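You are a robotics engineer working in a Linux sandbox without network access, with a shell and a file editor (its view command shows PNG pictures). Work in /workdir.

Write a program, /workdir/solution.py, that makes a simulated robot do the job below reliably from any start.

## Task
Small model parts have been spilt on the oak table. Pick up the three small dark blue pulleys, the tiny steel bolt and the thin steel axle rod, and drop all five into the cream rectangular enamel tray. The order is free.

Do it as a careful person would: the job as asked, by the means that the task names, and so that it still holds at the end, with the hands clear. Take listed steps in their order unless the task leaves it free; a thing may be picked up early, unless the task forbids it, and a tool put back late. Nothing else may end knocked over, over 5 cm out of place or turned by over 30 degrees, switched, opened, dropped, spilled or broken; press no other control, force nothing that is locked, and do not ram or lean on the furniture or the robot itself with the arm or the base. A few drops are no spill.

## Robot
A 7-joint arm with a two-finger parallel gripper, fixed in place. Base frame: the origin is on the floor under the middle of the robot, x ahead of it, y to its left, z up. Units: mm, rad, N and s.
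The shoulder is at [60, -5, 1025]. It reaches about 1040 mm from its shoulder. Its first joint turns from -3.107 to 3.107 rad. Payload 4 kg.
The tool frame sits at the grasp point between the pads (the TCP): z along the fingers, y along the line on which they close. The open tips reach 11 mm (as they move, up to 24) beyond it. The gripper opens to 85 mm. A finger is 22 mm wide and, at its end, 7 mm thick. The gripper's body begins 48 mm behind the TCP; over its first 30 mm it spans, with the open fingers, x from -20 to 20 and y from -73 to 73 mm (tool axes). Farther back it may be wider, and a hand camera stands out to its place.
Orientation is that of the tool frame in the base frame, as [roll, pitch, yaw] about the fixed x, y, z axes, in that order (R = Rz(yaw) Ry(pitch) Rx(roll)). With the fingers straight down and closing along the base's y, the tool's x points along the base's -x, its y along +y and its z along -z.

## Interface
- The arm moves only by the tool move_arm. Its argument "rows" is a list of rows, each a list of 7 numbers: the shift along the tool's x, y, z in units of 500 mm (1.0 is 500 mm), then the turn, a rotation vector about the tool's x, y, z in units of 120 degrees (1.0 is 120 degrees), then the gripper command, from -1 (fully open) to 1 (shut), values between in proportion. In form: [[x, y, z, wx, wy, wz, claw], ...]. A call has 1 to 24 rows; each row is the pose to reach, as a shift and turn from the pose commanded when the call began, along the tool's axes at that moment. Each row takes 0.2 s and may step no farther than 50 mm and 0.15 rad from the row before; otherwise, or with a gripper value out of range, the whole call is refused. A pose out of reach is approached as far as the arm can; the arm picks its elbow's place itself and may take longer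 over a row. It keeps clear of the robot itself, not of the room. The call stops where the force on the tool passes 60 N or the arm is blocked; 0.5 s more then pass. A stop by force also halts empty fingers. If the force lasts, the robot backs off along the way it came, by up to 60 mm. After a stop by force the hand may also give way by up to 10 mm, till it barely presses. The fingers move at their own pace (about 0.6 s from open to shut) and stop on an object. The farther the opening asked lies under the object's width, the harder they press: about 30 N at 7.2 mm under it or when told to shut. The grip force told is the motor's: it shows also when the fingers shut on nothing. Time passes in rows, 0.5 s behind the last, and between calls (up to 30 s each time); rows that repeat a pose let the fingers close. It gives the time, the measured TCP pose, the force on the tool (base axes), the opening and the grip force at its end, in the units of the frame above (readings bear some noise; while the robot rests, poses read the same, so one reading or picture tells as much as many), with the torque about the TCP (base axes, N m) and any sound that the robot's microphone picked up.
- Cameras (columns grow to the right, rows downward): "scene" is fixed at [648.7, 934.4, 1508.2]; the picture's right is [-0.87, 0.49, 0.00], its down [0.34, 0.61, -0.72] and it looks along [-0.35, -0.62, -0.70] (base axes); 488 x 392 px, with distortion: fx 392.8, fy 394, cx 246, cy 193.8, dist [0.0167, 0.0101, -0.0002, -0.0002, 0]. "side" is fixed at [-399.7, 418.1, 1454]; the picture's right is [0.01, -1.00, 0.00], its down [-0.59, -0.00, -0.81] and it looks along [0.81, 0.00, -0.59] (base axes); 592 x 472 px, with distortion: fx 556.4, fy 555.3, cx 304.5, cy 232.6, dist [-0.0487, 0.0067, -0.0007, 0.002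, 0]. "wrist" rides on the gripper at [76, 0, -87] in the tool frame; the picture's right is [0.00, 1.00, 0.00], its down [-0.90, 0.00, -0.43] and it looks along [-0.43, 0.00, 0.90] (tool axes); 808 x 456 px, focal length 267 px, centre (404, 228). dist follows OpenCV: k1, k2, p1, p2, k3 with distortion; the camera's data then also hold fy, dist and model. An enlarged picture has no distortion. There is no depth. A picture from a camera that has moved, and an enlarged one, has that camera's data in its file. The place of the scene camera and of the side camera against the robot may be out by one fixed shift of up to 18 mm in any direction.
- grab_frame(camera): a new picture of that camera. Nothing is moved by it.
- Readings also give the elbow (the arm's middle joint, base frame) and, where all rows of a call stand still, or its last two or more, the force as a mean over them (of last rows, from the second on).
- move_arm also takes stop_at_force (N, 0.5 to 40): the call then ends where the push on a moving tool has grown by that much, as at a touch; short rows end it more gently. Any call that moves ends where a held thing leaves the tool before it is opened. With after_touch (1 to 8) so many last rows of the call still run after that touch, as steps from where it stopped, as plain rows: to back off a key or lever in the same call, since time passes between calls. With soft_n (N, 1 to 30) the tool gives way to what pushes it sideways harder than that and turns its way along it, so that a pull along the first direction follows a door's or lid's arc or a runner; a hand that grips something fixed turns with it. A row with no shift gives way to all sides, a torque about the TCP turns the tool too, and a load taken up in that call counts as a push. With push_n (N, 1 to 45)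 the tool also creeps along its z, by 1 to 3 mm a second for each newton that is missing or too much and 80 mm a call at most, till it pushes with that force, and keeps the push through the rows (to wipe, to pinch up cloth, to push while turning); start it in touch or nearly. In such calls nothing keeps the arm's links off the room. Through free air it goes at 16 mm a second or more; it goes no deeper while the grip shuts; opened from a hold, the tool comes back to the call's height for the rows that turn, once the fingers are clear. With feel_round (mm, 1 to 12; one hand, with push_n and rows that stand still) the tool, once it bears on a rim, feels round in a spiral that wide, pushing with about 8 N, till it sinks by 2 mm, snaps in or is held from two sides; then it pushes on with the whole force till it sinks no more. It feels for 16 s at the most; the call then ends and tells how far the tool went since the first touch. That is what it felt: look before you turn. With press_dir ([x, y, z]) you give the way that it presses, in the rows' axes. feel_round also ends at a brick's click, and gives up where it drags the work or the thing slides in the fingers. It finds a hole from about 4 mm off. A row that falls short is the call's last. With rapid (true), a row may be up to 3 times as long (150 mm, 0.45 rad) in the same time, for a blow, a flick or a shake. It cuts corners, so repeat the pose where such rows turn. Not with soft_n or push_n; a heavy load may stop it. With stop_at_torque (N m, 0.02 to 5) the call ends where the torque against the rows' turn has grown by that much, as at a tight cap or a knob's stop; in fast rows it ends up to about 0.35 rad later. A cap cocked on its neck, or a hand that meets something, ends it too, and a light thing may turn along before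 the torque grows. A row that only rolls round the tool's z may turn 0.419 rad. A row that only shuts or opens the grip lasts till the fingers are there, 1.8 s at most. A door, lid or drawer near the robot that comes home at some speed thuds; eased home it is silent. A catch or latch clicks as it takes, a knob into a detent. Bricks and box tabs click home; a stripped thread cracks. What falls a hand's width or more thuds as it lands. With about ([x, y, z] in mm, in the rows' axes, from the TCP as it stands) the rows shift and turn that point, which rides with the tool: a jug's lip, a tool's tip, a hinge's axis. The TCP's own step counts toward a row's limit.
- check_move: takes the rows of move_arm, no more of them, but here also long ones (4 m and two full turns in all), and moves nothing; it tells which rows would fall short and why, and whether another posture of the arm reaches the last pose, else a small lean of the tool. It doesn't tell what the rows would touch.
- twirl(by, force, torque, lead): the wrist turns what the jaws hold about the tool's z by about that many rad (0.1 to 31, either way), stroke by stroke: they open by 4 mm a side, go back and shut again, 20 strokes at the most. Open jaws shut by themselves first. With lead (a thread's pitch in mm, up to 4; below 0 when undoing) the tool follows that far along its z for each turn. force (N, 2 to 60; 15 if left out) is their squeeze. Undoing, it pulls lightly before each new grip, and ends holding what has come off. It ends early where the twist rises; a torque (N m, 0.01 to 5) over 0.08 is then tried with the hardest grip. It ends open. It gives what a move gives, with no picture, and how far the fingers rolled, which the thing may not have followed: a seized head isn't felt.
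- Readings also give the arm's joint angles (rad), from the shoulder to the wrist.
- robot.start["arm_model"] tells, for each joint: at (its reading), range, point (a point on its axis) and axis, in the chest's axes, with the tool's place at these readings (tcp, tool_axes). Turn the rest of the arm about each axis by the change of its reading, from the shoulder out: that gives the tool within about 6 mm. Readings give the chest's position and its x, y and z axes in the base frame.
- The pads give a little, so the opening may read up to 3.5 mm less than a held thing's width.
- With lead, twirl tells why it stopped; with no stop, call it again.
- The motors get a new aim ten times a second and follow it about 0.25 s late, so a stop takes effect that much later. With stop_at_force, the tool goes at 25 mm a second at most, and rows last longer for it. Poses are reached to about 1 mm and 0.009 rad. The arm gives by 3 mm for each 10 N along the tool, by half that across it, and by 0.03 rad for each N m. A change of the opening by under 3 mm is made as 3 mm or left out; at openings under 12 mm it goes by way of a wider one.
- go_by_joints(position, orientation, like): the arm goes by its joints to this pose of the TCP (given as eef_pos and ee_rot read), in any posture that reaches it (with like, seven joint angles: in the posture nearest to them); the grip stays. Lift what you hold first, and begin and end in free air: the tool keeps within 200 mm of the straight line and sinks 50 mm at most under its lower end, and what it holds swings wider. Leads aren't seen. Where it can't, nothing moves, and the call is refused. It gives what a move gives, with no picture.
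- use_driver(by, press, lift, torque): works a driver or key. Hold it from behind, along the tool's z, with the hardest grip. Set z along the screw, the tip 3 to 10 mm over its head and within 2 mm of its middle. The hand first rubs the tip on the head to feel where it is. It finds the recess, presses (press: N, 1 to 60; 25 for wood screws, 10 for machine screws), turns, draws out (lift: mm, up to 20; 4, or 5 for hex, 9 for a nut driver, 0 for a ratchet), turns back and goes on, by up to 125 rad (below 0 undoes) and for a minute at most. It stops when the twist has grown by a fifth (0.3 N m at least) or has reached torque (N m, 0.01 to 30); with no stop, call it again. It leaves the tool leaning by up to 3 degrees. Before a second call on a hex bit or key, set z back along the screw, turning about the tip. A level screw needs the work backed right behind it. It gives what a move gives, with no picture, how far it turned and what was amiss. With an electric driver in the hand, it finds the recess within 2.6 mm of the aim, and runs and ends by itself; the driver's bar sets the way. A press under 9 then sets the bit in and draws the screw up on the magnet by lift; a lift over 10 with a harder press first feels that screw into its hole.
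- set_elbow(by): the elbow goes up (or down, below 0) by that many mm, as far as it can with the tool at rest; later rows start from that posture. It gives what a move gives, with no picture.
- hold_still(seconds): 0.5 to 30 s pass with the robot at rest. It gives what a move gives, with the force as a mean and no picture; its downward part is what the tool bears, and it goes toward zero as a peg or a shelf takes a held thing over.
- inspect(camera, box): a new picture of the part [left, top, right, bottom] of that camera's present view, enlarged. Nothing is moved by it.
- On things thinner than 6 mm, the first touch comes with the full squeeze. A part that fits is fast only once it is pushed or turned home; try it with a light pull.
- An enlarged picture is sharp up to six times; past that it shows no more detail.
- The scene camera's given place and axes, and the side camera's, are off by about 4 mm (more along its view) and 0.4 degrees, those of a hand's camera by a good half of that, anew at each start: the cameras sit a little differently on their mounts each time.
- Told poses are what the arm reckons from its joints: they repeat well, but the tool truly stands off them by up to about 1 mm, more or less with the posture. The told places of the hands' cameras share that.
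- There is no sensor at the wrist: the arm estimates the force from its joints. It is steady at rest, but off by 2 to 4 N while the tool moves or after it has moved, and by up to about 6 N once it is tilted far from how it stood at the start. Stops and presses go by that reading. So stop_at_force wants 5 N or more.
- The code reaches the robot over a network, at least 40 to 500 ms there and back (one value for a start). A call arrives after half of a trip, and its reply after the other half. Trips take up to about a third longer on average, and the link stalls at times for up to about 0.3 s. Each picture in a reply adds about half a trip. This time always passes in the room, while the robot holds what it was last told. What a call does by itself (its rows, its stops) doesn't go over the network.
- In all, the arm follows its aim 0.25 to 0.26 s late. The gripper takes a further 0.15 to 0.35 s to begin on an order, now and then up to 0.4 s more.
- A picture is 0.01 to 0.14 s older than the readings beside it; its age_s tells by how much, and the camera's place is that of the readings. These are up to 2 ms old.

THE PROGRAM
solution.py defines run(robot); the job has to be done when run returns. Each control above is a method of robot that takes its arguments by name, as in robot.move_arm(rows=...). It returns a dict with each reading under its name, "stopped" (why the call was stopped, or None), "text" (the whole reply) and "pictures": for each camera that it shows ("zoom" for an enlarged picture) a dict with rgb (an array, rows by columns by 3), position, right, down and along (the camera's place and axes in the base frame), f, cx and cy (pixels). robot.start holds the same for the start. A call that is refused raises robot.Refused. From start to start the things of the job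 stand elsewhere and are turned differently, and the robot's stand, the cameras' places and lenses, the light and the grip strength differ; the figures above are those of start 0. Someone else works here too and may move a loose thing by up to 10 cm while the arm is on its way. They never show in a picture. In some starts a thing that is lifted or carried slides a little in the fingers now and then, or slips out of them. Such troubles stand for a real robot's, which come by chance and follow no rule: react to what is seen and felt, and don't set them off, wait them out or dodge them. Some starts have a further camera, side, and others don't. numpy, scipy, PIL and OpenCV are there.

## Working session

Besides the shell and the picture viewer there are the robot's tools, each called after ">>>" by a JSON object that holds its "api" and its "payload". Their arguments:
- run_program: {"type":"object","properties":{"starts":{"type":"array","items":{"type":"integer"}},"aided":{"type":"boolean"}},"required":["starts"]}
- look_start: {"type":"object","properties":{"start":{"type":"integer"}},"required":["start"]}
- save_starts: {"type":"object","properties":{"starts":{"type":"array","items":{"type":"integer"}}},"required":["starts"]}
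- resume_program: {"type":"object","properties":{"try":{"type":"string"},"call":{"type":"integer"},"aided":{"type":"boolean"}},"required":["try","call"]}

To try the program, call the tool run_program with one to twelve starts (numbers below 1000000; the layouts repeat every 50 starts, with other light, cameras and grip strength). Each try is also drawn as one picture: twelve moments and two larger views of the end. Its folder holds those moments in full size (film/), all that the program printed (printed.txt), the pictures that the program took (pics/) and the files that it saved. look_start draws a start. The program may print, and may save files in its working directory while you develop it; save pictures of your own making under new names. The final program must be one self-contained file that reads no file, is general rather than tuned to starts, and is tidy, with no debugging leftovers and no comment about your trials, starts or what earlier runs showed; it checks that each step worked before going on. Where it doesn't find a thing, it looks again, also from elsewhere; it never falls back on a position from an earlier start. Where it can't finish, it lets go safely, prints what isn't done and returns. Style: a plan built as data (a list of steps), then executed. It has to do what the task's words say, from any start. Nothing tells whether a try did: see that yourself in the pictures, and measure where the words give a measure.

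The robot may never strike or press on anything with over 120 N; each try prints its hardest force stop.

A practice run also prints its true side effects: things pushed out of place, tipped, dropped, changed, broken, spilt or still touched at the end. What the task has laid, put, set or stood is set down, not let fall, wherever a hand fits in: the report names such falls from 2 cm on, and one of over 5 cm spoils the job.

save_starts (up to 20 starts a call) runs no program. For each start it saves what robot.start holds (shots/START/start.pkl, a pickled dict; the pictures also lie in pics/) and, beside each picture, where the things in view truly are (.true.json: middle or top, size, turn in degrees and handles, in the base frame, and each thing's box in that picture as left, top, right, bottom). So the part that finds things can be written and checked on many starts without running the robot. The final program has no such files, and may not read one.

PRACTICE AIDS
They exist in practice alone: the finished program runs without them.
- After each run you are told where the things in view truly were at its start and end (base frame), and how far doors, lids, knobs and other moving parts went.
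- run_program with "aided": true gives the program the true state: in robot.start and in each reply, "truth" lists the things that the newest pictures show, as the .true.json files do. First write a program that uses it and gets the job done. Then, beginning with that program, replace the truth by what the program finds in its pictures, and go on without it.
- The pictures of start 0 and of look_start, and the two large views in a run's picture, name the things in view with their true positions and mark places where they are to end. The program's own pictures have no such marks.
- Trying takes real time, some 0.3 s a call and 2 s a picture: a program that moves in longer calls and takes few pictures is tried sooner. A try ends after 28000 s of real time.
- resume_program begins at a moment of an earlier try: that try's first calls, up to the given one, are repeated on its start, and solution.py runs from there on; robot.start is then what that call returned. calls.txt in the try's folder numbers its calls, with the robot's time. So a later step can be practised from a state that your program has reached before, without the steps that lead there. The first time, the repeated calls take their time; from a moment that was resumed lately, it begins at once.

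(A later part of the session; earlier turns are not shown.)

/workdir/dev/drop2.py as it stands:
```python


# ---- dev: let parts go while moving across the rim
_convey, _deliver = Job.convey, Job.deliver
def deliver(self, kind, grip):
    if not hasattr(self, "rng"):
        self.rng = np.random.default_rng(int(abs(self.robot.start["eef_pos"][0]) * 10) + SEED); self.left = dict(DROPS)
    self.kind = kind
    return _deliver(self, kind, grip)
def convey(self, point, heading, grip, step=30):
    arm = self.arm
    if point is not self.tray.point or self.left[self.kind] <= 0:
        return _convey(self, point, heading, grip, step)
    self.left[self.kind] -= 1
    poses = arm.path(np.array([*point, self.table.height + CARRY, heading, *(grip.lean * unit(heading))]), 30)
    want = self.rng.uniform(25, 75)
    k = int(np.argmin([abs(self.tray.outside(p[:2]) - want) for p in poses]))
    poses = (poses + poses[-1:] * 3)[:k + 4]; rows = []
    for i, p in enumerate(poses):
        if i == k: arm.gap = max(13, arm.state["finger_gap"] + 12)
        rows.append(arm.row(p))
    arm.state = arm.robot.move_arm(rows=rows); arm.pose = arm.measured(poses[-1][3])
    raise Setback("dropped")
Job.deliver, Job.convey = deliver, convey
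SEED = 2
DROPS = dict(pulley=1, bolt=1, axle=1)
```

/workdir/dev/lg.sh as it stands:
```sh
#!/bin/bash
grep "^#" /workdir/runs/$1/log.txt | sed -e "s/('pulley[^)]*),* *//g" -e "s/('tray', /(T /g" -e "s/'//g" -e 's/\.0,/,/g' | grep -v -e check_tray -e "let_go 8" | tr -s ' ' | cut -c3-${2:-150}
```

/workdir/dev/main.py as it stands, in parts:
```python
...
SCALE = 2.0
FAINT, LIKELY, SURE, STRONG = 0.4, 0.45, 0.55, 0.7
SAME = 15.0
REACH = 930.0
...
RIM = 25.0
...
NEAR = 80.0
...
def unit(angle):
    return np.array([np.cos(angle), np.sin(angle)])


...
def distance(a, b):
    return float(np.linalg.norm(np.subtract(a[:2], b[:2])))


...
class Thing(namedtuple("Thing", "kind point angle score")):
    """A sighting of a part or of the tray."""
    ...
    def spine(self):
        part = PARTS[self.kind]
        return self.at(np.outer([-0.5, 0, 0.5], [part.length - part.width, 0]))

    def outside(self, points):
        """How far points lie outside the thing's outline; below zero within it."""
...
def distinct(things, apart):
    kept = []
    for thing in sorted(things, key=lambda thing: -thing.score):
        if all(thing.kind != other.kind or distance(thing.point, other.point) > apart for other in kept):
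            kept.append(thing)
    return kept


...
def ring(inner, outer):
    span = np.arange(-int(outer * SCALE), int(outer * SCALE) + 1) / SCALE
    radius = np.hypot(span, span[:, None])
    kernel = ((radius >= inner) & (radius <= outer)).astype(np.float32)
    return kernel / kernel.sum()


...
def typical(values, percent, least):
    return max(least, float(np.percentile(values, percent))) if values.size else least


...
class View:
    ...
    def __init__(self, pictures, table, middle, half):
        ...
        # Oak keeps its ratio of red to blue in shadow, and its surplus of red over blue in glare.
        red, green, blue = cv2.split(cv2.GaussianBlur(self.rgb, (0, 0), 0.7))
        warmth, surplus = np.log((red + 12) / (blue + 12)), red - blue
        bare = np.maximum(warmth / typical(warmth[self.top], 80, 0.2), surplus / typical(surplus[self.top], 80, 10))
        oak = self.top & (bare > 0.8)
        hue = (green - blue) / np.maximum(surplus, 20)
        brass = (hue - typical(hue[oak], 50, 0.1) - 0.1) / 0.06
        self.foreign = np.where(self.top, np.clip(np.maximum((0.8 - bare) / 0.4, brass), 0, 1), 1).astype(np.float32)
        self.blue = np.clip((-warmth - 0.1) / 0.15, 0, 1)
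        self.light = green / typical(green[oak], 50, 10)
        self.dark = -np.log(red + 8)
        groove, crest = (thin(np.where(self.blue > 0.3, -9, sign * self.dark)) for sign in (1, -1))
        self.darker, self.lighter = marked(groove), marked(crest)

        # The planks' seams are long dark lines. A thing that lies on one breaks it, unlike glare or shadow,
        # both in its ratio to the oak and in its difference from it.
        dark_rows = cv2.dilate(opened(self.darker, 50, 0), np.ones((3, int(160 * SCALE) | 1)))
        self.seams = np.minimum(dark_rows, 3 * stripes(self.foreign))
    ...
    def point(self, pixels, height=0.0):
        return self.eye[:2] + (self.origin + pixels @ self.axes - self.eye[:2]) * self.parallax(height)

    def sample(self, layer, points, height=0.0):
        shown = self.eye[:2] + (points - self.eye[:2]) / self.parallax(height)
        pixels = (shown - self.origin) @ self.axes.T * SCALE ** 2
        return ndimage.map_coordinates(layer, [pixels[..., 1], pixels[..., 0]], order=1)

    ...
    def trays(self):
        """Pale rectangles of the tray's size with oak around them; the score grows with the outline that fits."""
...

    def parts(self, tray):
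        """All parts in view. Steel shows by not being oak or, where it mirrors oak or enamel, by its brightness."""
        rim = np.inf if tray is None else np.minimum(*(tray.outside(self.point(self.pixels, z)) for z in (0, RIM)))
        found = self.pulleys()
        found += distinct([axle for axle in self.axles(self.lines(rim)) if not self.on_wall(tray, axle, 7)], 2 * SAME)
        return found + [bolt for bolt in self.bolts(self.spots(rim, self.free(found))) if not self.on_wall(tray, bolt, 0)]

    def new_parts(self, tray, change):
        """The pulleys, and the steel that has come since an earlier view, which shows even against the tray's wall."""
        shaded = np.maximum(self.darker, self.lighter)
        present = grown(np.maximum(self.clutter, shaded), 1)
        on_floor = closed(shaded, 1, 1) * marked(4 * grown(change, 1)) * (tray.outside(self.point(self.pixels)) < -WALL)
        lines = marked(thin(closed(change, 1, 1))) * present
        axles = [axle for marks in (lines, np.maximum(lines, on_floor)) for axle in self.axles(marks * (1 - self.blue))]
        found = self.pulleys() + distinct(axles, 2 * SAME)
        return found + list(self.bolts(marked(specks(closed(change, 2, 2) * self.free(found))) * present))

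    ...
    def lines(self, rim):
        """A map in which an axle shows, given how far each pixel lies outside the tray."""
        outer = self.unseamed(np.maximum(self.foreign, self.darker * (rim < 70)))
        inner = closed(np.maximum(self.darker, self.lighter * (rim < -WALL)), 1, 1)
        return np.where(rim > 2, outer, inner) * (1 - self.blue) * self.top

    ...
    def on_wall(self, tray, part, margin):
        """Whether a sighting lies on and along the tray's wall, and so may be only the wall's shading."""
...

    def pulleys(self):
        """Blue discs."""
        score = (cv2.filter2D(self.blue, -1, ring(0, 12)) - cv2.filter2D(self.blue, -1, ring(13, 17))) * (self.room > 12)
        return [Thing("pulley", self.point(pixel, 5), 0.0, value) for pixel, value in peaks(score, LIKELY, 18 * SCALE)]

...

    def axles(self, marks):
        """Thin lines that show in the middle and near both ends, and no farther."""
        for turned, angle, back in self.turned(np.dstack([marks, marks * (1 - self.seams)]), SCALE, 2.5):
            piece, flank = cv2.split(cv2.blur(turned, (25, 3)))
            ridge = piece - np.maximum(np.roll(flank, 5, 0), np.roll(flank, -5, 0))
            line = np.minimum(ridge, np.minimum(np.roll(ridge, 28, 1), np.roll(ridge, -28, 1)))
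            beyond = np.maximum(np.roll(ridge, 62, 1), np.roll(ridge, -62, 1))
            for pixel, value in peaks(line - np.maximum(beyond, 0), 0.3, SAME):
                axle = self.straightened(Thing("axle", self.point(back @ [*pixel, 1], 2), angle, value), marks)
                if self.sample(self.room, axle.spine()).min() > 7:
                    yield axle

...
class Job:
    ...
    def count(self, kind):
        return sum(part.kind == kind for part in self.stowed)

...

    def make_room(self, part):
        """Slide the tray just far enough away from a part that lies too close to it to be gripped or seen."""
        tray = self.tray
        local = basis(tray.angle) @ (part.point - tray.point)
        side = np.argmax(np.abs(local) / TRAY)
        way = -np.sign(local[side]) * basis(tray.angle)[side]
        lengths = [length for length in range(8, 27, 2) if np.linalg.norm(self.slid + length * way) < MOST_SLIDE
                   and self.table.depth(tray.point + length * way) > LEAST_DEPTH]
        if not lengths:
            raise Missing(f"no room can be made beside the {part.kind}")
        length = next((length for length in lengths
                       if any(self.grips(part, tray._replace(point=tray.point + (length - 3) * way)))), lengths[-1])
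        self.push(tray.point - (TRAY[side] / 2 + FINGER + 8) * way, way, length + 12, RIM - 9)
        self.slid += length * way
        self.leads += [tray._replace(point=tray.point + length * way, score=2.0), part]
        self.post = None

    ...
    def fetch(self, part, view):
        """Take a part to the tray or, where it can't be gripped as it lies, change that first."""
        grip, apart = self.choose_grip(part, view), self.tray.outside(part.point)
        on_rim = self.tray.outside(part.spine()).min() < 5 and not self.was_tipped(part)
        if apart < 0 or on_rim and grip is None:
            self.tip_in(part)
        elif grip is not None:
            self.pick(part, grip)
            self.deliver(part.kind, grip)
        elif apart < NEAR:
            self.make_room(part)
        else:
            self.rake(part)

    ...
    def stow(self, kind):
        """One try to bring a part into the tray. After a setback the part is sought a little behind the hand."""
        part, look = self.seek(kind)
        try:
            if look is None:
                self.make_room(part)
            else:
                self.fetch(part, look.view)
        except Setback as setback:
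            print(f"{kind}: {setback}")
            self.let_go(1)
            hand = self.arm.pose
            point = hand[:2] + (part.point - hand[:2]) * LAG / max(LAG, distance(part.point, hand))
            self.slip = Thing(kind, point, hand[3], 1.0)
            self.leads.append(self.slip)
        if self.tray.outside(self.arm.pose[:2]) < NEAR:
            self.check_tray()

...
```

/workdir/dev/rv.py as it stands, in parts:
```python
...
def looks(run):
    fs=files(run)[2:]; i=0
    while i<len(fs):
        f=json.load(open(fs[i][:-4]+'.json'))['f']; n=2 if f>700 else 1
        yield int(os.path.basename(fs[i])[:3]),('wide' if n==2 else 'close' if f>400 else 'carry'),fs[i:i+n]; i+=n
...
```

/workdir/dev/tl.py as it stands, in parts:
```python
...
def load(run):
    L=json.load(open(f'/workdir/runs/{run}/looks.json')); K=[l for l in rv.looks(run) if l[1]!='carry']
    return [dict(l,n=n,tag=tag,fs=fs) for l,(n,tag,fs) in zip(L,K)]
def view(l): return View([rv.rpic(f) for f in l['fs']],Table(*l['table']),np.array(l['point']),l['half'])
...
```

View /workdir/v/a.png

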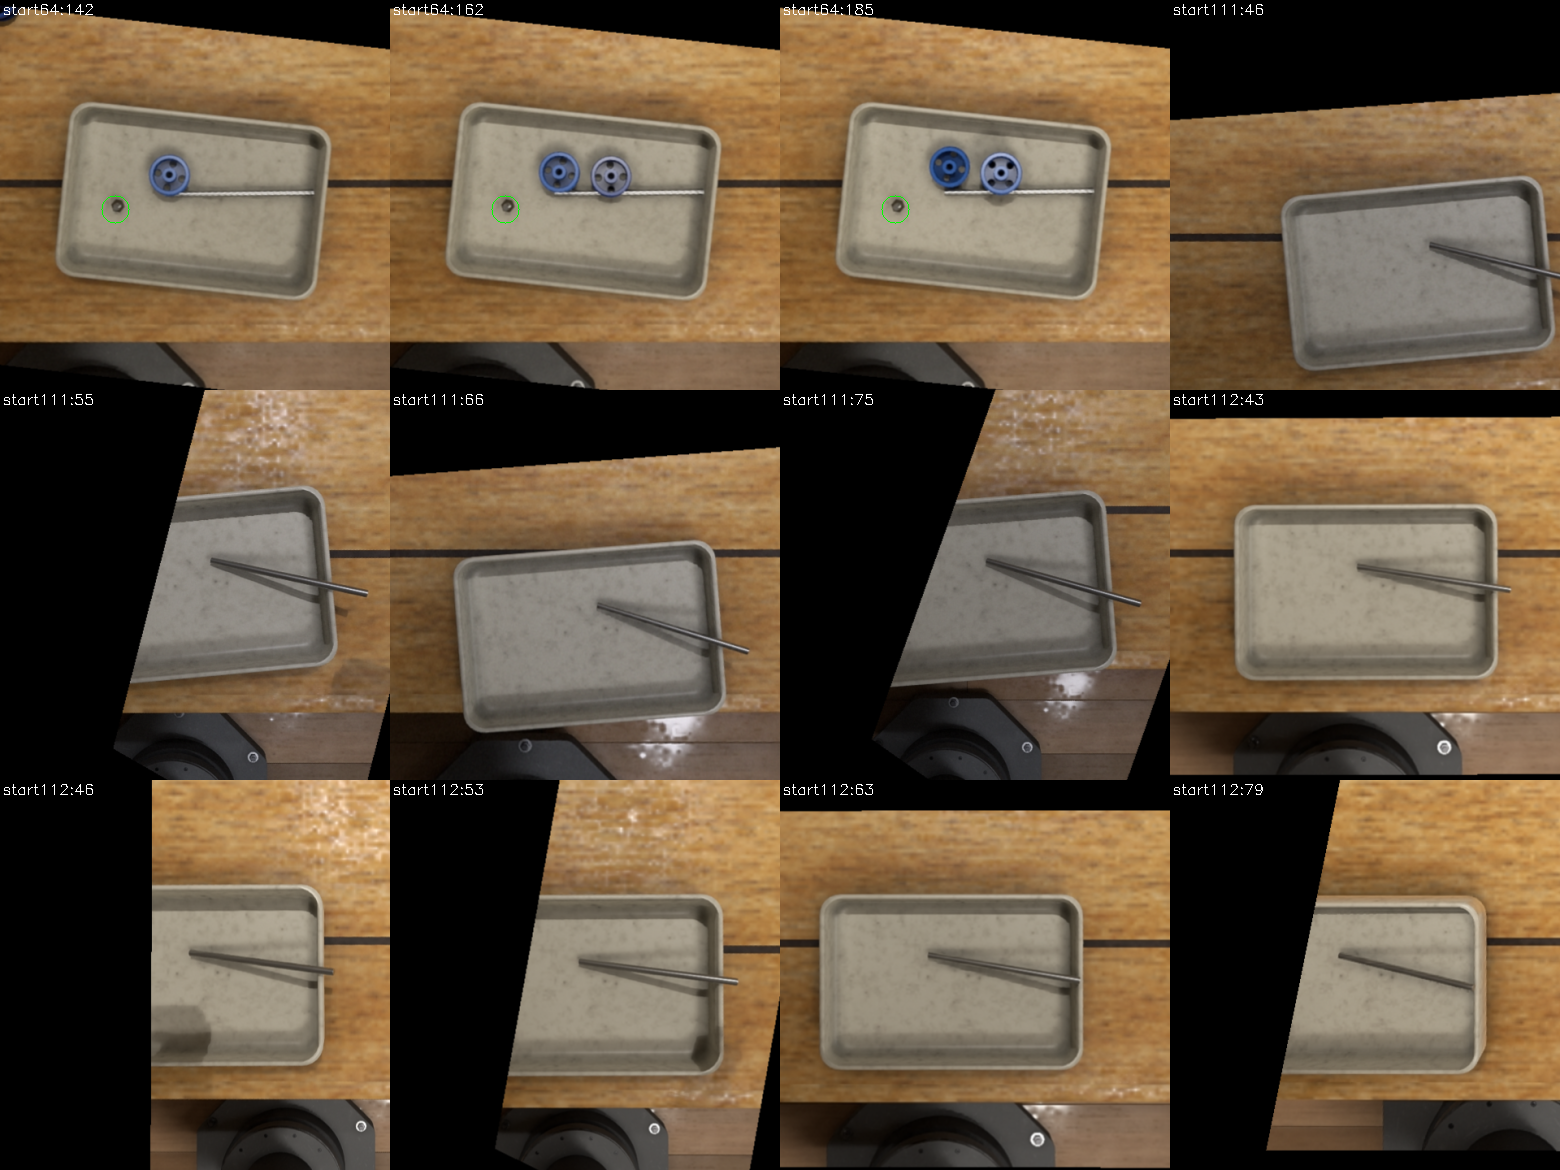

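```bash
cd /workdir; cat > dev/t11.py <<'E'
# ordinary detector on recorded looks: weakest true and strongest false sightings
from tl import *
import glob
from multiprocessing import Pool
N=dict(bolt='small steel bolt',axle='medium steel axle',pulley='small blue pulley')
def work(a):
    run,i=a; l=load(run)[i]; out=[]; v=view(l); tr=v.trays()
    tray=tr[0] if tr and tr[0].score>LIKELY else Thing('tray',np.array(l['tray'][:2]),l['tray'][2],1) if l['tray'] else None
    F=[f for f in v.parts(tray) if distance(f.point,[60,0])<REACH]; tag=f"{run[1:3]}_{run[9:]}:{l['n']}"
    for k in N:
        for t in [t for t in l['truth'] if t['name']==N[k]]:
            p=np.array(t['centre'][:2]); z=t['centre'][2]
            m=[f for f in F if f.kind==k and distance(f.point,p)<(22 if k=='axle' else 10)]; F=[f for f in F if not any(f is x for x in m)]
            pts=np.array([p+s*50*unit(np.radians(t['yaw']+90)) for s in (-1,1)]) if k=='axle' else p[None]
            if v.sample(v.room,pts).min()<20: continue
            f=max(m,key=lambda f:f.score,default=None); d=999 if tray is None else tray.outside(p)
            true='rim' if z>771 and k=='axle' else 'in' if d<-2 else 'near' if d<25 else 'out'
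            said='' if true!='rim' or f is None else 'in' if tray.outside(f.spine()).max()<-3 else 'loose'
            out.append((k,true,said,f.score if f else 0,tag))
    return out+[(f.kind,'false','in' if tray is not None and tray.outside(f.point)<-3 else 'out',-f.score,tag) for f in F if f.score>0.36]
def pick(run):
    L=load(run); seen=[]
    for i,l in enumerate(L):
        key=(tuple(np.round(np.array(l['point'])/20)),l['half'],tuple(sorted(tuple(np.round(np.array(t['centre'])/3)) for t in l['truth'] if t['name'] in N.values())))
        near=l['tray'] and distance(l['point'],l['tray'])<(150 if l['tag']=='wide' else 90)
        if key not in seen and (near or ALL): seen.append(key); yield run,i
if __name__=='__main__':
    ALL='all' in sys.argv
    cv2.setNumThreads(1); R=[f.split('/')[-2] for a in sys.argv[1:] for f in sorted(glob.glob(f'/workdir/runs/{a}*/looks.json'))]
    I=[x for r in R for x in pick(r)]; print(len(I)); O=sum(Pool(2).map(work,I,4),[])
    for key in sorted({o[:3] for o in O}):
        S=sorted([o for o in O if o[:3]==key],key=lambda o:o[3]); print(*key,len(S),'|',' '.join('%d(%s)'%(abs(o[3])*100,o[4]) if i<4 else '%d'%(abs(o[3])*100) for i,o in enumerate(S[:20])))
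E
time python3 dev/t11.py 021_start6 022_start11 022_start64 022_start67 019_start58
```

```text
110
axle false in 8 | 53(22_111:266) 45(22_111:266) 45(22_112:233) 45(22_111:113) 42 39 38 36
axle in  48 | 31(19_58:115) 31(19_58:159) 32(22_67:144) 32(19_58:136) 33 33 33 40 44 60 62 65 67 67 68 69 72 76 76 77
axle rim  8 | 0(22_111:46) 0(22_111:55) 0(22_111:75) 0(22_111:100) 0 0 0 0
axle rim in 8 | 45(22_112:209) 49(22_112:133) 50(22_112:149) 51(22_112:171) 53 56 62 64
axle rim loose 22 | 32(22_64:45) 35(22_111:197) 35(22_111:251) 36(22_111:234) 37 37 38 38 38 41 41 42 42 45 46 48 50 52 52 52
bolt false in 1 | 41(22_64:185)
bolt false out 30 | 64(21_62:142) 57(22_111:44) 53(21_60:57) 50(22_111:236) 47 42 42 41 41 41 41 41 40 40 40 40 40 40 39 39
bolt in  50 | 0(22_111:159) 0(22_112:133) 0(22_112:171) 0(22_67:61) 0 0 0 0 36 36 36 36 37 38 39 40 40 41 41 46
bolt near  9 | 59(19_58:98) 68(19_58:191) 75(19_58:193) 80(19_58:180) 81 82 83 83 85
bolt out  8 | 80(21_60:57) 89(21_60:103) 95(21_61:67) 95(21_60:120) 96 97 97 97
pulley in  89 | 0(22_64:162) 0(22_64:185) 0(22_64:194) 53(22_111:266) 55 55 64 70 76 76 76 77 78 78 79 80 82 82 84 84
pulley near  7 | 84(22_112:171) 84(22_112:191) 84(22_112:149) 88(22_112:151) 88 91 92
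pulley out  36 | 76(22_111:44) 78(19_58:118) 79(21_60:138) 80(21_60:117) 81 81 81 84 84 84 85 85 86 86 86 87 87 89 89 90
real	1m33.043s
user	2m55.944s
sys	0m4.405s
```

```bash
cd /workdir; python3 - <<'E'
s=open('dev/main.py').read()
def rep(a,b,n=1):
    global s
    assert s.count(a)==n,(s.count(a),a)
    s=s.replace(a,b)
rep("""        self.blue = np.clip((-warmth - 0.1) / 0.15, 0, 1)
""","""        self.warmth, self.blue = warmth, np.clip((-warmth - 0.1) / 0.15, 0, 1)
""")
rep("""        found = self.pulleys()
        found += distinct([axle for axle in self.axles(self.lines(rim)) if not self.on_wall(tray, axle, 7)], 2 * SAME)
""","""        axles = [axle for axle in self.axles(self.lines(rim), rim < 0) if not self.on_wall(tray, axle, 7)]
        found = self.pulleys(rim < 0) + distinct(axles, 2 * SAME)
""")
rep("""        rim = np.inf if tray is None else np.minimum(*(tray.outside(self.point(self.pixels, z)) for z in (0, RIM)))
""","""        rim = self.rim(tray)
""")
rep("""    def parts(self, tray):
""","""    def rim(self, tray):
        \"\"\"How far each pixel lies outside the tray's picture.\"\"\"
        if tray is None:
            return np.full(self.top.shape, np.inf)
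        return np.minimum(*(tray.outside(self.point(self.pixels, height)) for height in (0, RIM)))

    def parts(self, tray):
""")
rep("""        axles = [axle for marks in (lines, np.maximum(lines, on_floor)) for axle in self.axles(marks * (1 - self.blue))]
        found = self.pulleys() + distinct(axles, 2 * SAME)
""","""        within = self.rim(tray) < 0
        found = self.pulleys(within) + distinct(self.axles(np.maximum(lines, on_floor) * (1 - self.blue), within), 2 * SAME)
""")
rep("""    def pulleys(self):
        \"\"\"Blue discs.\"\"\"
        score = (cv2.filter2D(self.blue, -1, ring(0, 12)) - cv2.filter2D(self.blue, -1, ring(13, 17))) * (self.room > 12)
""","""    def pulleys(self, within):
        \"\"\"Blue discs. Within the tray it is enough that they are bluer than the enamel, as they are even in glare.\"\"\"
        enamel = typical(self.warmth[within & self.top], 50, 0)
        blue = np.where(within, np.clip((enamel - self.warmth - 0.1) / 0.15, 0, 1), self.blue)
        score = (cv2.filter2D(blue, -1, ring(0, 12)) - cv2.filter2D(blue, -1, ring(13, 17))) * (self.room > 12)
""")
rep("""    def axles(self, marks):
        \"\"\"Thin lines that show in the middle and near both ends, and no farther.\"\"\"
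        for turned, angle, back in self.turned(np.dstack([marks, marks * (1 - self.seams)]), SCALE, 2.5):
""","""    def axles(self, marks, within):
        \"\"\"Thin lines that show in the middle and near both ends, and no farther. In the tray shadows may flank them.\"\"\"
        flanks = marks * np.where(within, np.float32(0.3), 1 - self.seams)
        for turned, angle, back in self.turned(np.dstack([marks, flanks]), SCALE, 2.5):
""")
open('dev/main.py','w').write(s)
E
time python3 dev/t11.py 021_start6 022_start11 022_start64 022_start67 019_start58;  python3 dev/t10.py 019 021 022
```

```text
110
axle false in 8 | 42(22_64:162) 41(22_111:113) 41(22_111:266) 38(22_112:233) 37 37 36 36
axle false out 2 | 43(22_111:236) 39(22_111:248)
axle in  48 | 32(19_58:115) 33(19_58:159) 35(19_58:136) 35(19_58:177) 37 37 38 42 53 55 61 64 70 71 73 73 75 76 77 78
axle rim  1 | 0(19_58:70)
axle rim in 9 | 49(22_112:171) 51(22_112:133) 56(22_112:68) 58(22_112:149) 60 65 71 77 85
axle rim loose 28 | 50(21_61:44) 52(22_111:234) 53(22_112:63) 53(21_62:43) 54 54 54 56 56 57 59 59 59 59 60 61 61 61 61 62
bolt false in 1 | 40(22_64:185)
bolt false out 36 | 64(21_62:142) 55(22_111:44) 53(21_60:57) 51(22_111:100) 50 50 47 46 45 44 44 43 42 42 42 41 41 41 41 41
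bolt in  50 | 0(22_112:133) 0(22_112:171) 0(22_67:61) 0(22_67:79) 0 0 0 36 36 36 37 40 41 54 56 58 61 65 65 66
bolt near  9 | 59(19_58:98) 68(19_58:191) 75(19_58:193) 80(19_58:180) 81 82 83 83 85
bolt out  8 | 80(21_60:57) 89(21_60:103) 95(21_61:67) 95(21_60:120) 96 97 97 97
pulley in  89 | 0(22_64:185) 0(22_64:194) 55(22_111:266) 56(22_111:277) 57 66 71 72 72 73 73 75 75 77 77 81 82 83 83 83
pulley near  7 | 84(22_112:171) 85(22_112:191) 85(22_112:149) 88(22_112:151) 88 91 92
pulley out  36 | 76(22_111:44) 78(19_58:118) 79(21_60:138) 80(21_60:117) 81 81 81 84 84 84 85 85 86 86 86 87 87 89 89 90
axle false loose 1 | 41(22_112:209)
axle in in 22 | 57(22_65:65) 59(19_58:80) 65(19_56:132) 65(19_53:104) 68(21_58:89) 69 69 71 74 75 78 81 82 85 86 89 93 93 93 94 95 97
axle out loose 10 | 30(22_63:43) 65(19_56:63) 73(21_58:67) 75(22_66:55) 78(19_57:60) 79 81 82 83 84
axle out none 1 | 0(19_57:44)
axle rim in 2 | 51(19_52:447) 76(22_112:209)
axle rim loose 6 | 38(21_61:44) 47(22_66:43) 48(22_112:43) 51(21_62:43) 58(19_58:70) 64
bolt false in 5 | 44(21_62:43) 41(22_64:185) 41(22_64:45) 39(19_58:70) 37(22_112:43)
bolt false loose 1 | 37(21_62:43)
bolt in in 17 | 83(21_62:124) 83(22_112:133) 85(21_53:134) 86(22_65:103) 90(21_61:119) 94 94 94 95 95 95 97 99 99 99 99 99
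bolt in none 1 | 0(19_52:447)
bolt out loose 15 | 68(19_51:141) 73(19_51:158) 75(19_58:191) 76(21_51:112) 83(19_58:106) 87 90 92 92 93 93 94 97 99 99
real	1m34.400s
user	2m59.168s
sys	0m4.323s
```

```bash
cd /workdir; python3 - <<'E'
s=open('dev/main.py').read()
def rep(a,b,n=1):
    global s
    assert s.count(a)==n,(s.count(a),a)
    s=s.replace(a,b)
rep("def make_room(self, part):","def make_room(self, part, most):")
rep("range(8, 27, 2)","range(8, most + 1, 2)")
rep("""        elif apart < NEAR:
            self.make_room(part)""","""        elif apart < NEAR:
            self.make_room(part, 26)""")
rep("""            if look is None:
                self.make_room(part)""","""            if look is None:
                self.make_room(part, 10)""")
open('dev/main.py','w').write(s)
E
cat dev/main.py dev/drop2.py dev/aid.py dev/log.py > solution.py; for s in 63 66 67; do dev/lg.sh 022_start$s | sed -n '7,22p'; echo; done
```

```text
pick [axle, [586.39, 251.13], 3.02, 0.87] [[594.33, 250.15], -0.12, 0, 8]
deliver axle [[594.33, 250.15], -0.12, 0, 8]
let_go 1
look 33 [342. 432.] 330 [] cmp
look 35 [406. 384.] 235 [(axle, 427, 382, 0.97)] 
look 37 [427. 382.] 235 [(T 344, 430, 0.38), (axle, 428, 380, 0.97)] 
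pick [axle, [427.86, 380.33], -1.96, 0.97] [[436.9, 402.56], 1.18, 0, 24]
deliver axle [[436.9, 402.56], 1.18, 0, 24]
look 51 [342. 432.] 330 [(axle, 366, 432, 0.89)] cmp
look 53 [441. 511.] 235 [(bolt, 441, 510, 0.96)] 
pick [bolt, [440.79, 509.79], 0, 0.96] [[440.79, 509.79], 1.05, 0, 0.0]
deliver bolt [[440.79, 509.79], 1.05, 0, 0.0]
let_go 1
look 63 [342. 432.] 330 [(bolt, 419, 489, 0.94)] cmp
look 65 [421. 493.] 235 [(T 344, 431, 0.38), (bolt, 420, 491, 0.96)] 
pick [bolt, [419.83, 491.25], 0, 0.96] [[419.83, 491.25], 1.05, 0, 0.0]

pick [axle, [711, 293.46], -3.13, 0.83] [[711, 293.46], 0.02, 0, 0]
deliver axle [[711, 293.46], 0.02, 0, 0]
let_go 1
look 33 [462. 313.] 330 [(axle, 518, 306, 0.48)] cmp
tip_in [axle, [517.57, 306.4], -2.37, 0.48]
look 41 [462. 313.] 330 [(axle, 524, 292, 0.75)] cmp
look 43 [520. 305.] 235 [(T 458, 311, 0.67), (axle, 522, 293, 0.91), (bolt, 517, 303, 0.51)] 
make_room [axle, [522.14, 293.24], -2.15, 0.91]
look 51 [445. 319.] 330 [(T 445, 319, 0.76), (axle, 524, 292, 0.93)] 
look 53 [524. 292.] 235 [(T 444, 318, 0.54), (axle, 523, 294, 0.89)] 
pick [axle, [522.5, 293.64], -2.15, 0.89] [[522.5, 293.64], 1, 0, 0]
deliver axle [[522.5, 293.64], 1, 0, 0]
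look 67 [445. 319.] 330 [(axle, 464, 304, 0.74)] cmp
look 69 [729. 203.] 235 [(bolt, 729, 202, 0.93)] 
pick [bolt, [729.07, 201.69], 0, 0.93] [[729.07, 201.69], 0.18, 0, 0.0]
deliver bolt [[729.07, 201.69], 0.18, 0, 0.0]

pick [axle, [563.96, 234.48], 2.44, 0.91] [[563.96, 234.48], -0.7, 0, 0]
deliver axle [[563.96, 234.48], -0.7, 0, 0]
let_go 1
look 33 [431. 321.] 330 [(axle, 440, 306, 0.79)] cmp
look 35 [599. 288.] 235 [(bolt, 598, 287, 0.94)] 
pick [bolt, [598.45, 287.4], 0, 0.94] [[598.45, 287.4], 0.66, 0, 0.0]
deliver bolt [[598.45, 287.4], 0.66, 0, 0.0]
let_go 1
look 47 [431. 321.] 330 [(axle, 432, 308, 0.82), (bolt, 460, 307, 0.95)] cmp
look 49 [209. 506.] 235 [] 
pick [pulley, [208.18, 506.5], 0, 0.92] [[208.18, 506.5], 1.18, 0, 0.0]
deliver pulley [[208.18, 506.5], 1.18, 0, 0.0]
let_go 1
look 61 [431. 321.] 330 [] cmp
look 63 [381. 359.] 235 [(axle, 432, 308, 0.87), (bolt, 461, 308, 0.4), (T 426, 322, 0.72), ] 
look 65 [342. 310.] 235 [(T 426, 322, 0.37), ] 
```

>>> {"api": "run_program", "payload": {"starts": [111,112,64,113,114,115], "aided": true}}

```text
start 111: the program ran to its end; ended at 440 s after 215 calls; force stops 0; side effects: none; picture: runs/023_start111/film.png
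truly, at the start (base frame, mm): small blue pulley middle [185.0, 581.0, 765.0], turned -86.0 degrees; enamel parts tray middle [487.0, 367.0, 772.0], turned -42.0 degrees; small blue pulley middle [597.0, 199.0, 765.0], turned -75.0 degrees; small blue pulley middle [313.0, 449.0, 765.0], turned -168.0 degrees; medium steel axle middle [656.0, 51.0, 762.0], turned -155.0 degrees
truly, at the end (base frame, mm): small blue pulley middle [467.0, 402.0, 769.0], turned 158.0 degrees; enamel parts tray middle [471.0, 383.0, 772.0], turned -42.0 degrees; small blue pulley middle [489.0, 352.0, 769.0], turned -127.0 degrees; small blue pulley middle [445.0, 423.0, 769.0], turned 86.0 degrees; small steel bolt middle [508.0, 354.0, 767.0], turned -106.0 degrees; medium steel axle middle [458.0, 363.0, 766.0], turned -137.0 degrees; medium perforated strip middle [611.0, 470.0, 761.0], turned -41.0 degrees; brass flywheel middle [541.0, 584.0, 764.0], turned -45.0 degrees; tie-on ticket middle [614.0, 584.0, 760.0], turned 160.0 degrees; electric motor shaft middle [771.0, 408.0, 792.0], turned to 0.0 degrees (shut 0.0, open 360.0); red thread middle [699.0, 557.0, 763.0]; electric motor middle [800.0, 397.0, 792.0], turned -45.0 degrees; grease brush middle [482.0, 697.0, 765.0], turned -37.0 degrees; electric motor reversing lever middle [828.0, 363.0, 799.0], turned to 0.0 degrees (shut 0.0, open 28.0); red motor reversing lever middle [786.0, 571.0, 837.0], turned to -0.0 degrees (shut 0.0, open 16.0); red motor brake lever middle [764.0, 560.0, 788.0], turned to -0.0 degrees (shut 0.0, open 14.0)
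truly, parts that move: electric motor shaft turns from 0 (shut) to 360 (open) degrees: 0 at the start, 0 to 0 on the way, 0 at the end; electric motor reversing lever turns from 0 (shut) to 28 (open) degrees: 0 at the start, 0 to 0 on the way, 0 at the end; nickel motor reversing lever turns from 0 (shut) to 24 (open) degrees: -0 at the start, -0 to -0 on the way, -0 at the end; nickel motor brake lever turns from 0 (shut) to 20 (open) degrees: -0 at the start, -0 to -0 on the way, -0 at the end; brown motor brake lever turns from 0 (shut) to 20 (open) degrees: -0 at the start, -0 to -0 on the way, -0 at the end; red motor reversing lever turns from 0 (shut) to 16 (open) degrees: -0 at the start, -0 to -0 on the way, -0 at the end; brown motor reversing lever turns from 0 (shut) to -24 (open) degrees: 0 at the start, 0 to 0 on the way, 0 at the end; red motor brake lever turns from 0 (shut) to 14 (open) degrees: -0 at the start, -0 to -0 on the way, -0 at the end
axle: the fingers did not close on the axle
axle: dropped
axle: the fingers did not get down for a push
axle: the fingers did not get down for a push
axle: the fingers did not get down for a push
axle: the fingers did not get down for a push
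axle: the fingers did not get down for a push
bolt: dropped
pulley: dropped
All five parts are seen lying in the tray.

start 112: the program ran to its end; ended at 273 s after 132 calls; force stops 0; side effects: none; picture: runs/023_start112/film.png
truly, at the start (base frame, mm): small blue pulley middle [164.0, 625.0, 765.0], turned -119.0 degrees; enamel parts tray middle [390.0, 328.0, 772.0], turned -45.0 degrees; small blue pulley middle [501.0, 170.0, 765.0], turned 22.0 degrees; small blue pulley middle [131.0, 572.0, 765.0], turned -155.0 degrees; small steel bolt middle [668.0, 208.0, 764.0], turned 46.0 degrees; medium steel axle middle [591.0, 175.0, 762.0], turned 9.0 degrees; medium perforated strip middle [541.0, 470.0, 761.0], turned -41.0 degrees; brass flywheel middle [470.0, 583.0, 764.0], turned -45.0 degrees; tie-on ticket middle [544.0, 583.0, 760.0], turned 160.0 degrees
truly, at the end (base frame, mm): small blue pulley middle [414.0, 292.0, 769.0], turned 114.0 degrees; enamel parts tray middle [390.0, 328.0, 772.0], turned -45.0 degrees; small blue pulley middle [347.0, 354.0, 774.0], turned -42.0 degrees; small blue pulley middle [370.0, 336.0, 769.0], turned -73.0 degrees; medium steel axle middle [427.0, 311.0, 766.0], turned 91.0 degrees; medium perforated strip middle [541.0, 470.0, 761.0], turned -41.0 degrees; brass flywheel middle [470.0, 583.0, 764.0], turned -45.0 degrees; knurled brush cap middle [701.0, 409.0, 814.0], turned -45.0 degrees; electric motor shaft middle [700.0, 408.0, 792.0], turned to 0.0 degrees (shut 0.0, open 360.0); tie-on ticket middle [544.0, 583.0, 760.0], turned 160.0 degrees; electric motor middle [730.0, 397.0, 792.0], turned -45.0 degrees; red thread middle [628.0, 557.0, 763.0]
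truly, parts that move: electric motor shaft turns from 0 (shut) to 360 (open) degrees: 0 at the start, 0 to 0 on the way, 0 at the end; electric motor reversing lever turns from 0 (shut) to 28 (open) degrees: 0 at the start, 0 to 0 on the way, 0 at the end; nickel motor reversing lever turns from 0 (shut) to 24 (open) degrees: -0 at the start, -0 to -0 on the way, -0 at the end; nickel motor brake lever turns from 0 (shut) to 20 (open) degrees: -0 at the start, -0 to -0 on the way, -0 at the end; brown motor brake lever turns from 0 (shut) to 20 (open) degrees: -0 at the start, -0 to -0 on the way, -0 at the end; brown motor reversing lever turns from 0 (shut) to -24 (open) degrees: 0 at the start, 0 to 0 on the way, 0 at the end; red motor reversing lever turns from 0 (shut) to 16 (open) degrees: -0 at the start, -0 to -0 on the way, -0 at the end; red motor brake lever turns from 0 (shut) to 14 (open) degrees: -0 at the start, -0 to -0 on the way, -0 at the end
axle: dropped
bolt: dropped
pulley: dropped
All five parts are seen lying in the tray.

start 64: the program ran to its end; ended at 309 s after 124 calls; force stops 0; side effects: none; picture: runs/023_start64/film.png
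truly, at the start (base frame, mm): small blue pulley middle [302.0, 464.0, 765.0], turned 67.0 degrees; enamel parts tray middle [551.0, 256.0, 772.0], turned -51.0 degrees; small blue pulley middle [552.0, 424.0, 765.0], turned -44.0 degrees; small blue pulley middle [367.0, 661.0, 765.0], turned 112.0 degrees; medium steel axle middle [738.0, 9.0, 762.0], turned -116.0 degrees
truly, at the end (base frame, mm): small blue pulley middle [517.0, 298.0, 769.0], turned -75.0 degrees; enamel parts tray middle [551.0, 256.0, 772.0], turned -51.0 degrees; small blue pulley middle [590.0, 233.0, 772.0], turned -119.0 degrees; small blue pulley middle [553.0, 281.0, 769.0], turned -38.0 degrees; small steel bolt middle [522.0, 280.0, 768.0], turned 92.0 degrees; medium steel axle middle [574.0, 240.0, 766.0], turned -133.0 degrees; medium perforated strip middle [611.0, 470.0, 761.0], turned -41.0 degrees; knurled brush cap middle [772.0, 409.0, 814.0], turned -45.0 degrees; electric motor shaft middle [771.0, 408.0, 792.0], turned to 0.0 degrees (shut 0.0, open 360.0); electric motor middle [800.0, 397.0, 792.0], turned -45.0 degrees; brass flywheel middle [541.0, 584.0, 764.0], turned -45.0 degrees; tie-on ticket middle [614.0, 584.0, 760.0], turned 160.0 degrees; nickel motor brake lever middle [847.0, 464.0, 808.0], turned to -0.0 degrees (shut 0.0, open 20.0); red thread middle [699.0, 557.0, 763.0]; nickel motor reversing lever middle [869.0, 473.0, 856.0], turned to -0.0 degrees (shut 0.0, open 24.0)
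truly, parts that move: electric motor shaft turns from 0 (shut) to 360 (open) degrees: 0 at the start, 0 to 0 on the way, 0 at the end; electric motor reversing lever turns from 0 (shut) to 28 (open) degrees: 0 at the start, 0 to 0 on the way, 0 at the end; nickel motor reversing lever turns from 0 (shut) to 24 (open) degrees: -0 at the start, -0 to -0 on the way, -0 at the end; nickel motor brake lever turns from 0 (shut) to 20 (open) degrees: -0 at the start, -0 to -0 on the way, -0 at the end; brown motor brake lever turns from 0 (shut) to 20 (open) degrees: -0 at the start, -0 to -0 on the way, -0 at the end; red motor reversing lever turns from 0 (shut) to 16 (open) degrees: -0 at the start, -0 to -0 on the way, -0 at the end; brown motor reversing lever turns from 0 (shut) to -24 (open) degrees: 0 at the start, 0 to 0 on the way, 0 at the end; smooth black clockwork motor drive shaft turns from 0 (shut) to 360 (open) degrees: 0 at the start, 0 to 0 on the way, 0 at the end
axle: dropped
bolt: dropped
pulley: dropped
All five parts are seen lying in the tray.

start 113: the program ran to its end; ended at 295 s after 132 calls; force stops 0; side effects: none; picture: runs/023_start113/film.png
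truly, at the start (base frame, mm): small blue pulley middle [174.0, 640.0, 765.0], turned 176.0 degrees; enamel parts tray middle [336.0, 429.0, 772.0], turned -74.0 degrees; small blue pulley middle [751.0, 221.0, 765.0], turned 31.0 degrees; small blue pulley middle [316.0, 666.0, 765.0], turned 99.0 degrees; small steel bolt middle [437.0, 509.0, 764.0], turned 162.0 degrees; medium steel axle middle [583.0, 253.0, 762.0], turned -97.0 degrees
truly, at the end (base frame, mm): small blue pulley middle [327.0, 439.0, 769.0], turned 81.0 degrees; enamel parts tray middle [336.0, 429.0, 772.0], turned -74.0 degrees; small blue pulley middle [338.0, 383.0, 769.0], turned 126.0 degrees; small blue pulley middle [330.0, 412.0, 769.0], turned 127.0 degrees; small steel bolt middle [315.0, 471.0, 768.0], turned -126.0 degrees; medium steel axle middle [378.0, 440.0, 766.0], turned 14.0 degrees; brass flywheel middle [505.0, 619.0, 764.0], turned -45.0 degrees; medium perforated strip middle [576.0, 506.0, 761.0], turned -41.0 degrees; tie-on ticket middle [579.0, 619.0, 760.0], turned 160.0 degrees; grease brush middle [447.0, 732.0, 765.0], turned -37.0 degrees
truly, parts that move: electric motor shaft turns from 0 (shut) to 360 (open) degrees: 0 at the start, 0 to 0 on the way, 0 at the end; electric motor reversing lever turns from 0 (shut) to 28 (open) degrees: 0 at the start, 0 to 0 on the way, 0 at the end; nickel motor reversing lever turns from 0 (shut) to 24 (open) degrees: -0 at the start, -0 to -0 on the way, -0 at the end; nickel motor brake lever turns from 0 (shut) to 20 (open) degrees: -0 at the start, -0 to -0 on the way, -0 at the end; brown motor brake lever turns from 0 (shut) to 20 (open) degrees: -0 at the start, -0 to -0 on the way, -0 at the end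; brown motor reversing lever turns from 0 (shut) to -24 (open) degrees: 0 at the start, 0 to 0 on the way, 0 at the end; red motor brake lever turns from 0 (shut) to 14 (open) degrees: -0 at the start, -0 to -0 on the way, -0 at the end; smooth black clockwork motor drive shaft turns from 0 (shut) to 360 (open) degrees: 0 at the start, 0 to 0 on the way, 0 at the end
axle: dropped
bolt: dropped
pulley: dropped
All five parts are seen lying in the tray.

start 114: the program ran to its end; ended at 267 s after 122 calls; force stops 0; side effects: none; picture: runs/023_start114/film.png
truly, at the start (base frame, mm): small blue pulley middle [302.0, 464.0, 765.0], turned 67.0 degrees; enamel parts tray middle [551.0, 256.0, 772.0], turned -51.0 degrees; small blue pulley middle [552.0, 424.0, 765.0], turned -44.0 degrees; small blue pulley middle [367.0, 661.0, 765.0], turned 112.0 degrees; medium steel axle middle [738.0, 9.0, 762.0], turned -116.0 degrees
truly, at the end (base frame, mm): small blue pulley middle [505.0, 296.0, 769.0], turned -31.0 degrees; enamel parts tray middle [551.0, 256.0, 772.0], turned -51.0 degrees; small blue pulley middle [532.0, 255.0, 769.0], turned -117.0 degrees; small blue pulley middle [570.0, 208.0, 769.0], turned 10.0 degrees; small steel bolt middle [513.0, 279.0, 768.0], turned 129.0 degrees; medium steel axle middle [574.0, 239.0, 766.0], turned 50.0 degrees; medium perforated strip middle [611.0, 470.0, 761.0], turned -41.0 degrees; knurled brush cap middle [772.0, 409.0, 814.0], turned -45.0 degrees; electric motor shaft middle [771.0, 408.0, 792.0], turned to 0.0 degrees (shut 0.0, open 360.0); electric motor middle [800.0, 397.0, 792.0], turned -45.0 degrees; electric motor reversing lever middle [828.0, 363.0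, 799.0], turned to 0.0 degrees (shut 0.0, open 28.0); brass flywheel middle [541.0, 584.0, 764.0], turned -45.0 degrees; tie-on ticket middle [614.0, 584.0, 760.0], turned 160.0 degrees
truly, parts that move: electric motor shaft turns from 0 (shut) to 360 (open) degrees: 0 at the start, 0 to 0 on the way, 0 at the end; electric motor reversing lever turns from 0 (shut) to 28 (open) degrees: 0 at the start, 0 to 0 on the way, 0 at the end; nickel motor reversing lever turns from 0 (shut) to 24 (open) degrees: -0 at the start, -0 to -0 on the way, -0 at the end; nickel motor brake lever turns from 0 (shut) to 20 (open) degrees: -0 at the start, -0 to -0 on the way, -0 at the end; brown motor brake lever turns from 0 (shut) to 20 (open) degrees: -0 at the start, -0 to -0 on the way, -0 at the end; red motor reversing lever turns from 0 (shut) to 16 (open) degrees: -0 at the start, -0 to -0 on the way, -0 at the end; brown motor reversing lever turns from 0 (shut) to -24 (open) degrees: 0 at the start, 0 to 0 on the way, 0 at the end; smooth black clockwork motor drive shaft turns from 0 (shut) to 360 (open) degrees: 0 at the start, 0 to 0 on the way, 0 at the end
axle: dropped
bolt: dropped
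pulley: dropped
All five parts are seen lying in the tray.

start 115: the program ran to its end; ended at 335 s after 160 calls; force stops 0; side effects: none; picture: runs/023_start115/film.png
truly, at the start (base frame, mm): small blue pulley middle [181.0, 594.0, 765.0], turned 125.0 degrees; enamel parts tray middle [405.0, 380.0, 772.0], turned 49.0 degrees; small blue pulley middle [440.0, 208.0, 765.0], turned 35.0 degrees; small blue pulley middle [125.0, 588.0, 765.0], turned 77.0 degrees; medium steel axle middle [819.0, 95.0, 762.0], turned -28.0 degrees
truly, at the end (base frame, mm): small blue pulley middle [368.0, 354.0, 769.0], turned 95.0 degrees; enamel parts tray middle [405.0, 380.0, 772.0], turned 49.0 degrees; small blue pulley middle [387.0, 377.0, 769.0], turned 82.0 degrees; small blue pulley middle [407.0, 398.0, 769.0], turned -63.0 degrees; small steel bolt middle [426.0, 422.0, 767.0], turned -25.0 degrees; medium steel axle middle [423.0, 364.0, 766.0], turned -41.0 degrees; brass flywheel middle [505.0, 548.0, 764.0], turned -45.0 degrees; medium perforated strip middle [576.0, 435.0, 761.0], turned -41.0 degrees; tie-on ticket middle [579.0, 548.0, 760.0], turned 160.0 degrees; grease brush middle [447.0, 661.0, 765.0], turned -37.0 degrees; red thread middle [664.0, 522.0, 763.0]; knurled brush cap middle [737.0, 374.0, 814.0], turned -45.0 degrees; grease tin lid middle [502.0, 729.0, 779.0], turned -45.0 degrees; electric motor shaft middle [736.0, 373.0, 792.0], turned to 0.0 degrees (shut 0.0, open 360.0); grease tin middle [502.0, 729.0, 771.0], turned -45.0 degrees; red motor reversing lever middle [751.0, 536.0, 837.0], turned to -0.0 degrees (shut 0.0, open 16.0)
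truly, parts that move: electric motor shaft turns from 0 (shut) to 360 (open) degrees: 0 at the start, 0 to 0 on the way, 0 at the end; red motor reversing lever turns from 0 (shut) to 16 (open) degrees: -0 at the start, -0 to -0 on the way, -0 at the end; brown motor brake lever turns from 0 (shut) to 20 (open) degrees: -0 at the start, -0 to -0 on the way, -0 at the end; electric motor reversing lever turns from 0 (shut) to 28 (open) degrees: 0 at the start, 0 to 0 on the way, 0 at the end; red motor brake lever turns from 0 (shut) to 14 (open) degrees: -0 at the start, -0 to -0 on the way, -0 at the end; nickel motor reversing lever turns from 0 (shut) to 24 (open) degrees: -0 at the start, -0 to -0 on the way, -0 at the end; nickel motor brake lever turns from 0 (shut) to 20 (open) degrees: -0 at the start, -0 to -0 on the way, -0 at the end; brown motor reversing lever turns from 0 (shut) to -24 (open) degrees: 0 at the start, 0 to 0 on the way, 0 at the end
axle: dropped
bolt: the part slipped from the fingers
bolt: dropped
pulley: dropped
All five parts are seen lying in the tray.
```

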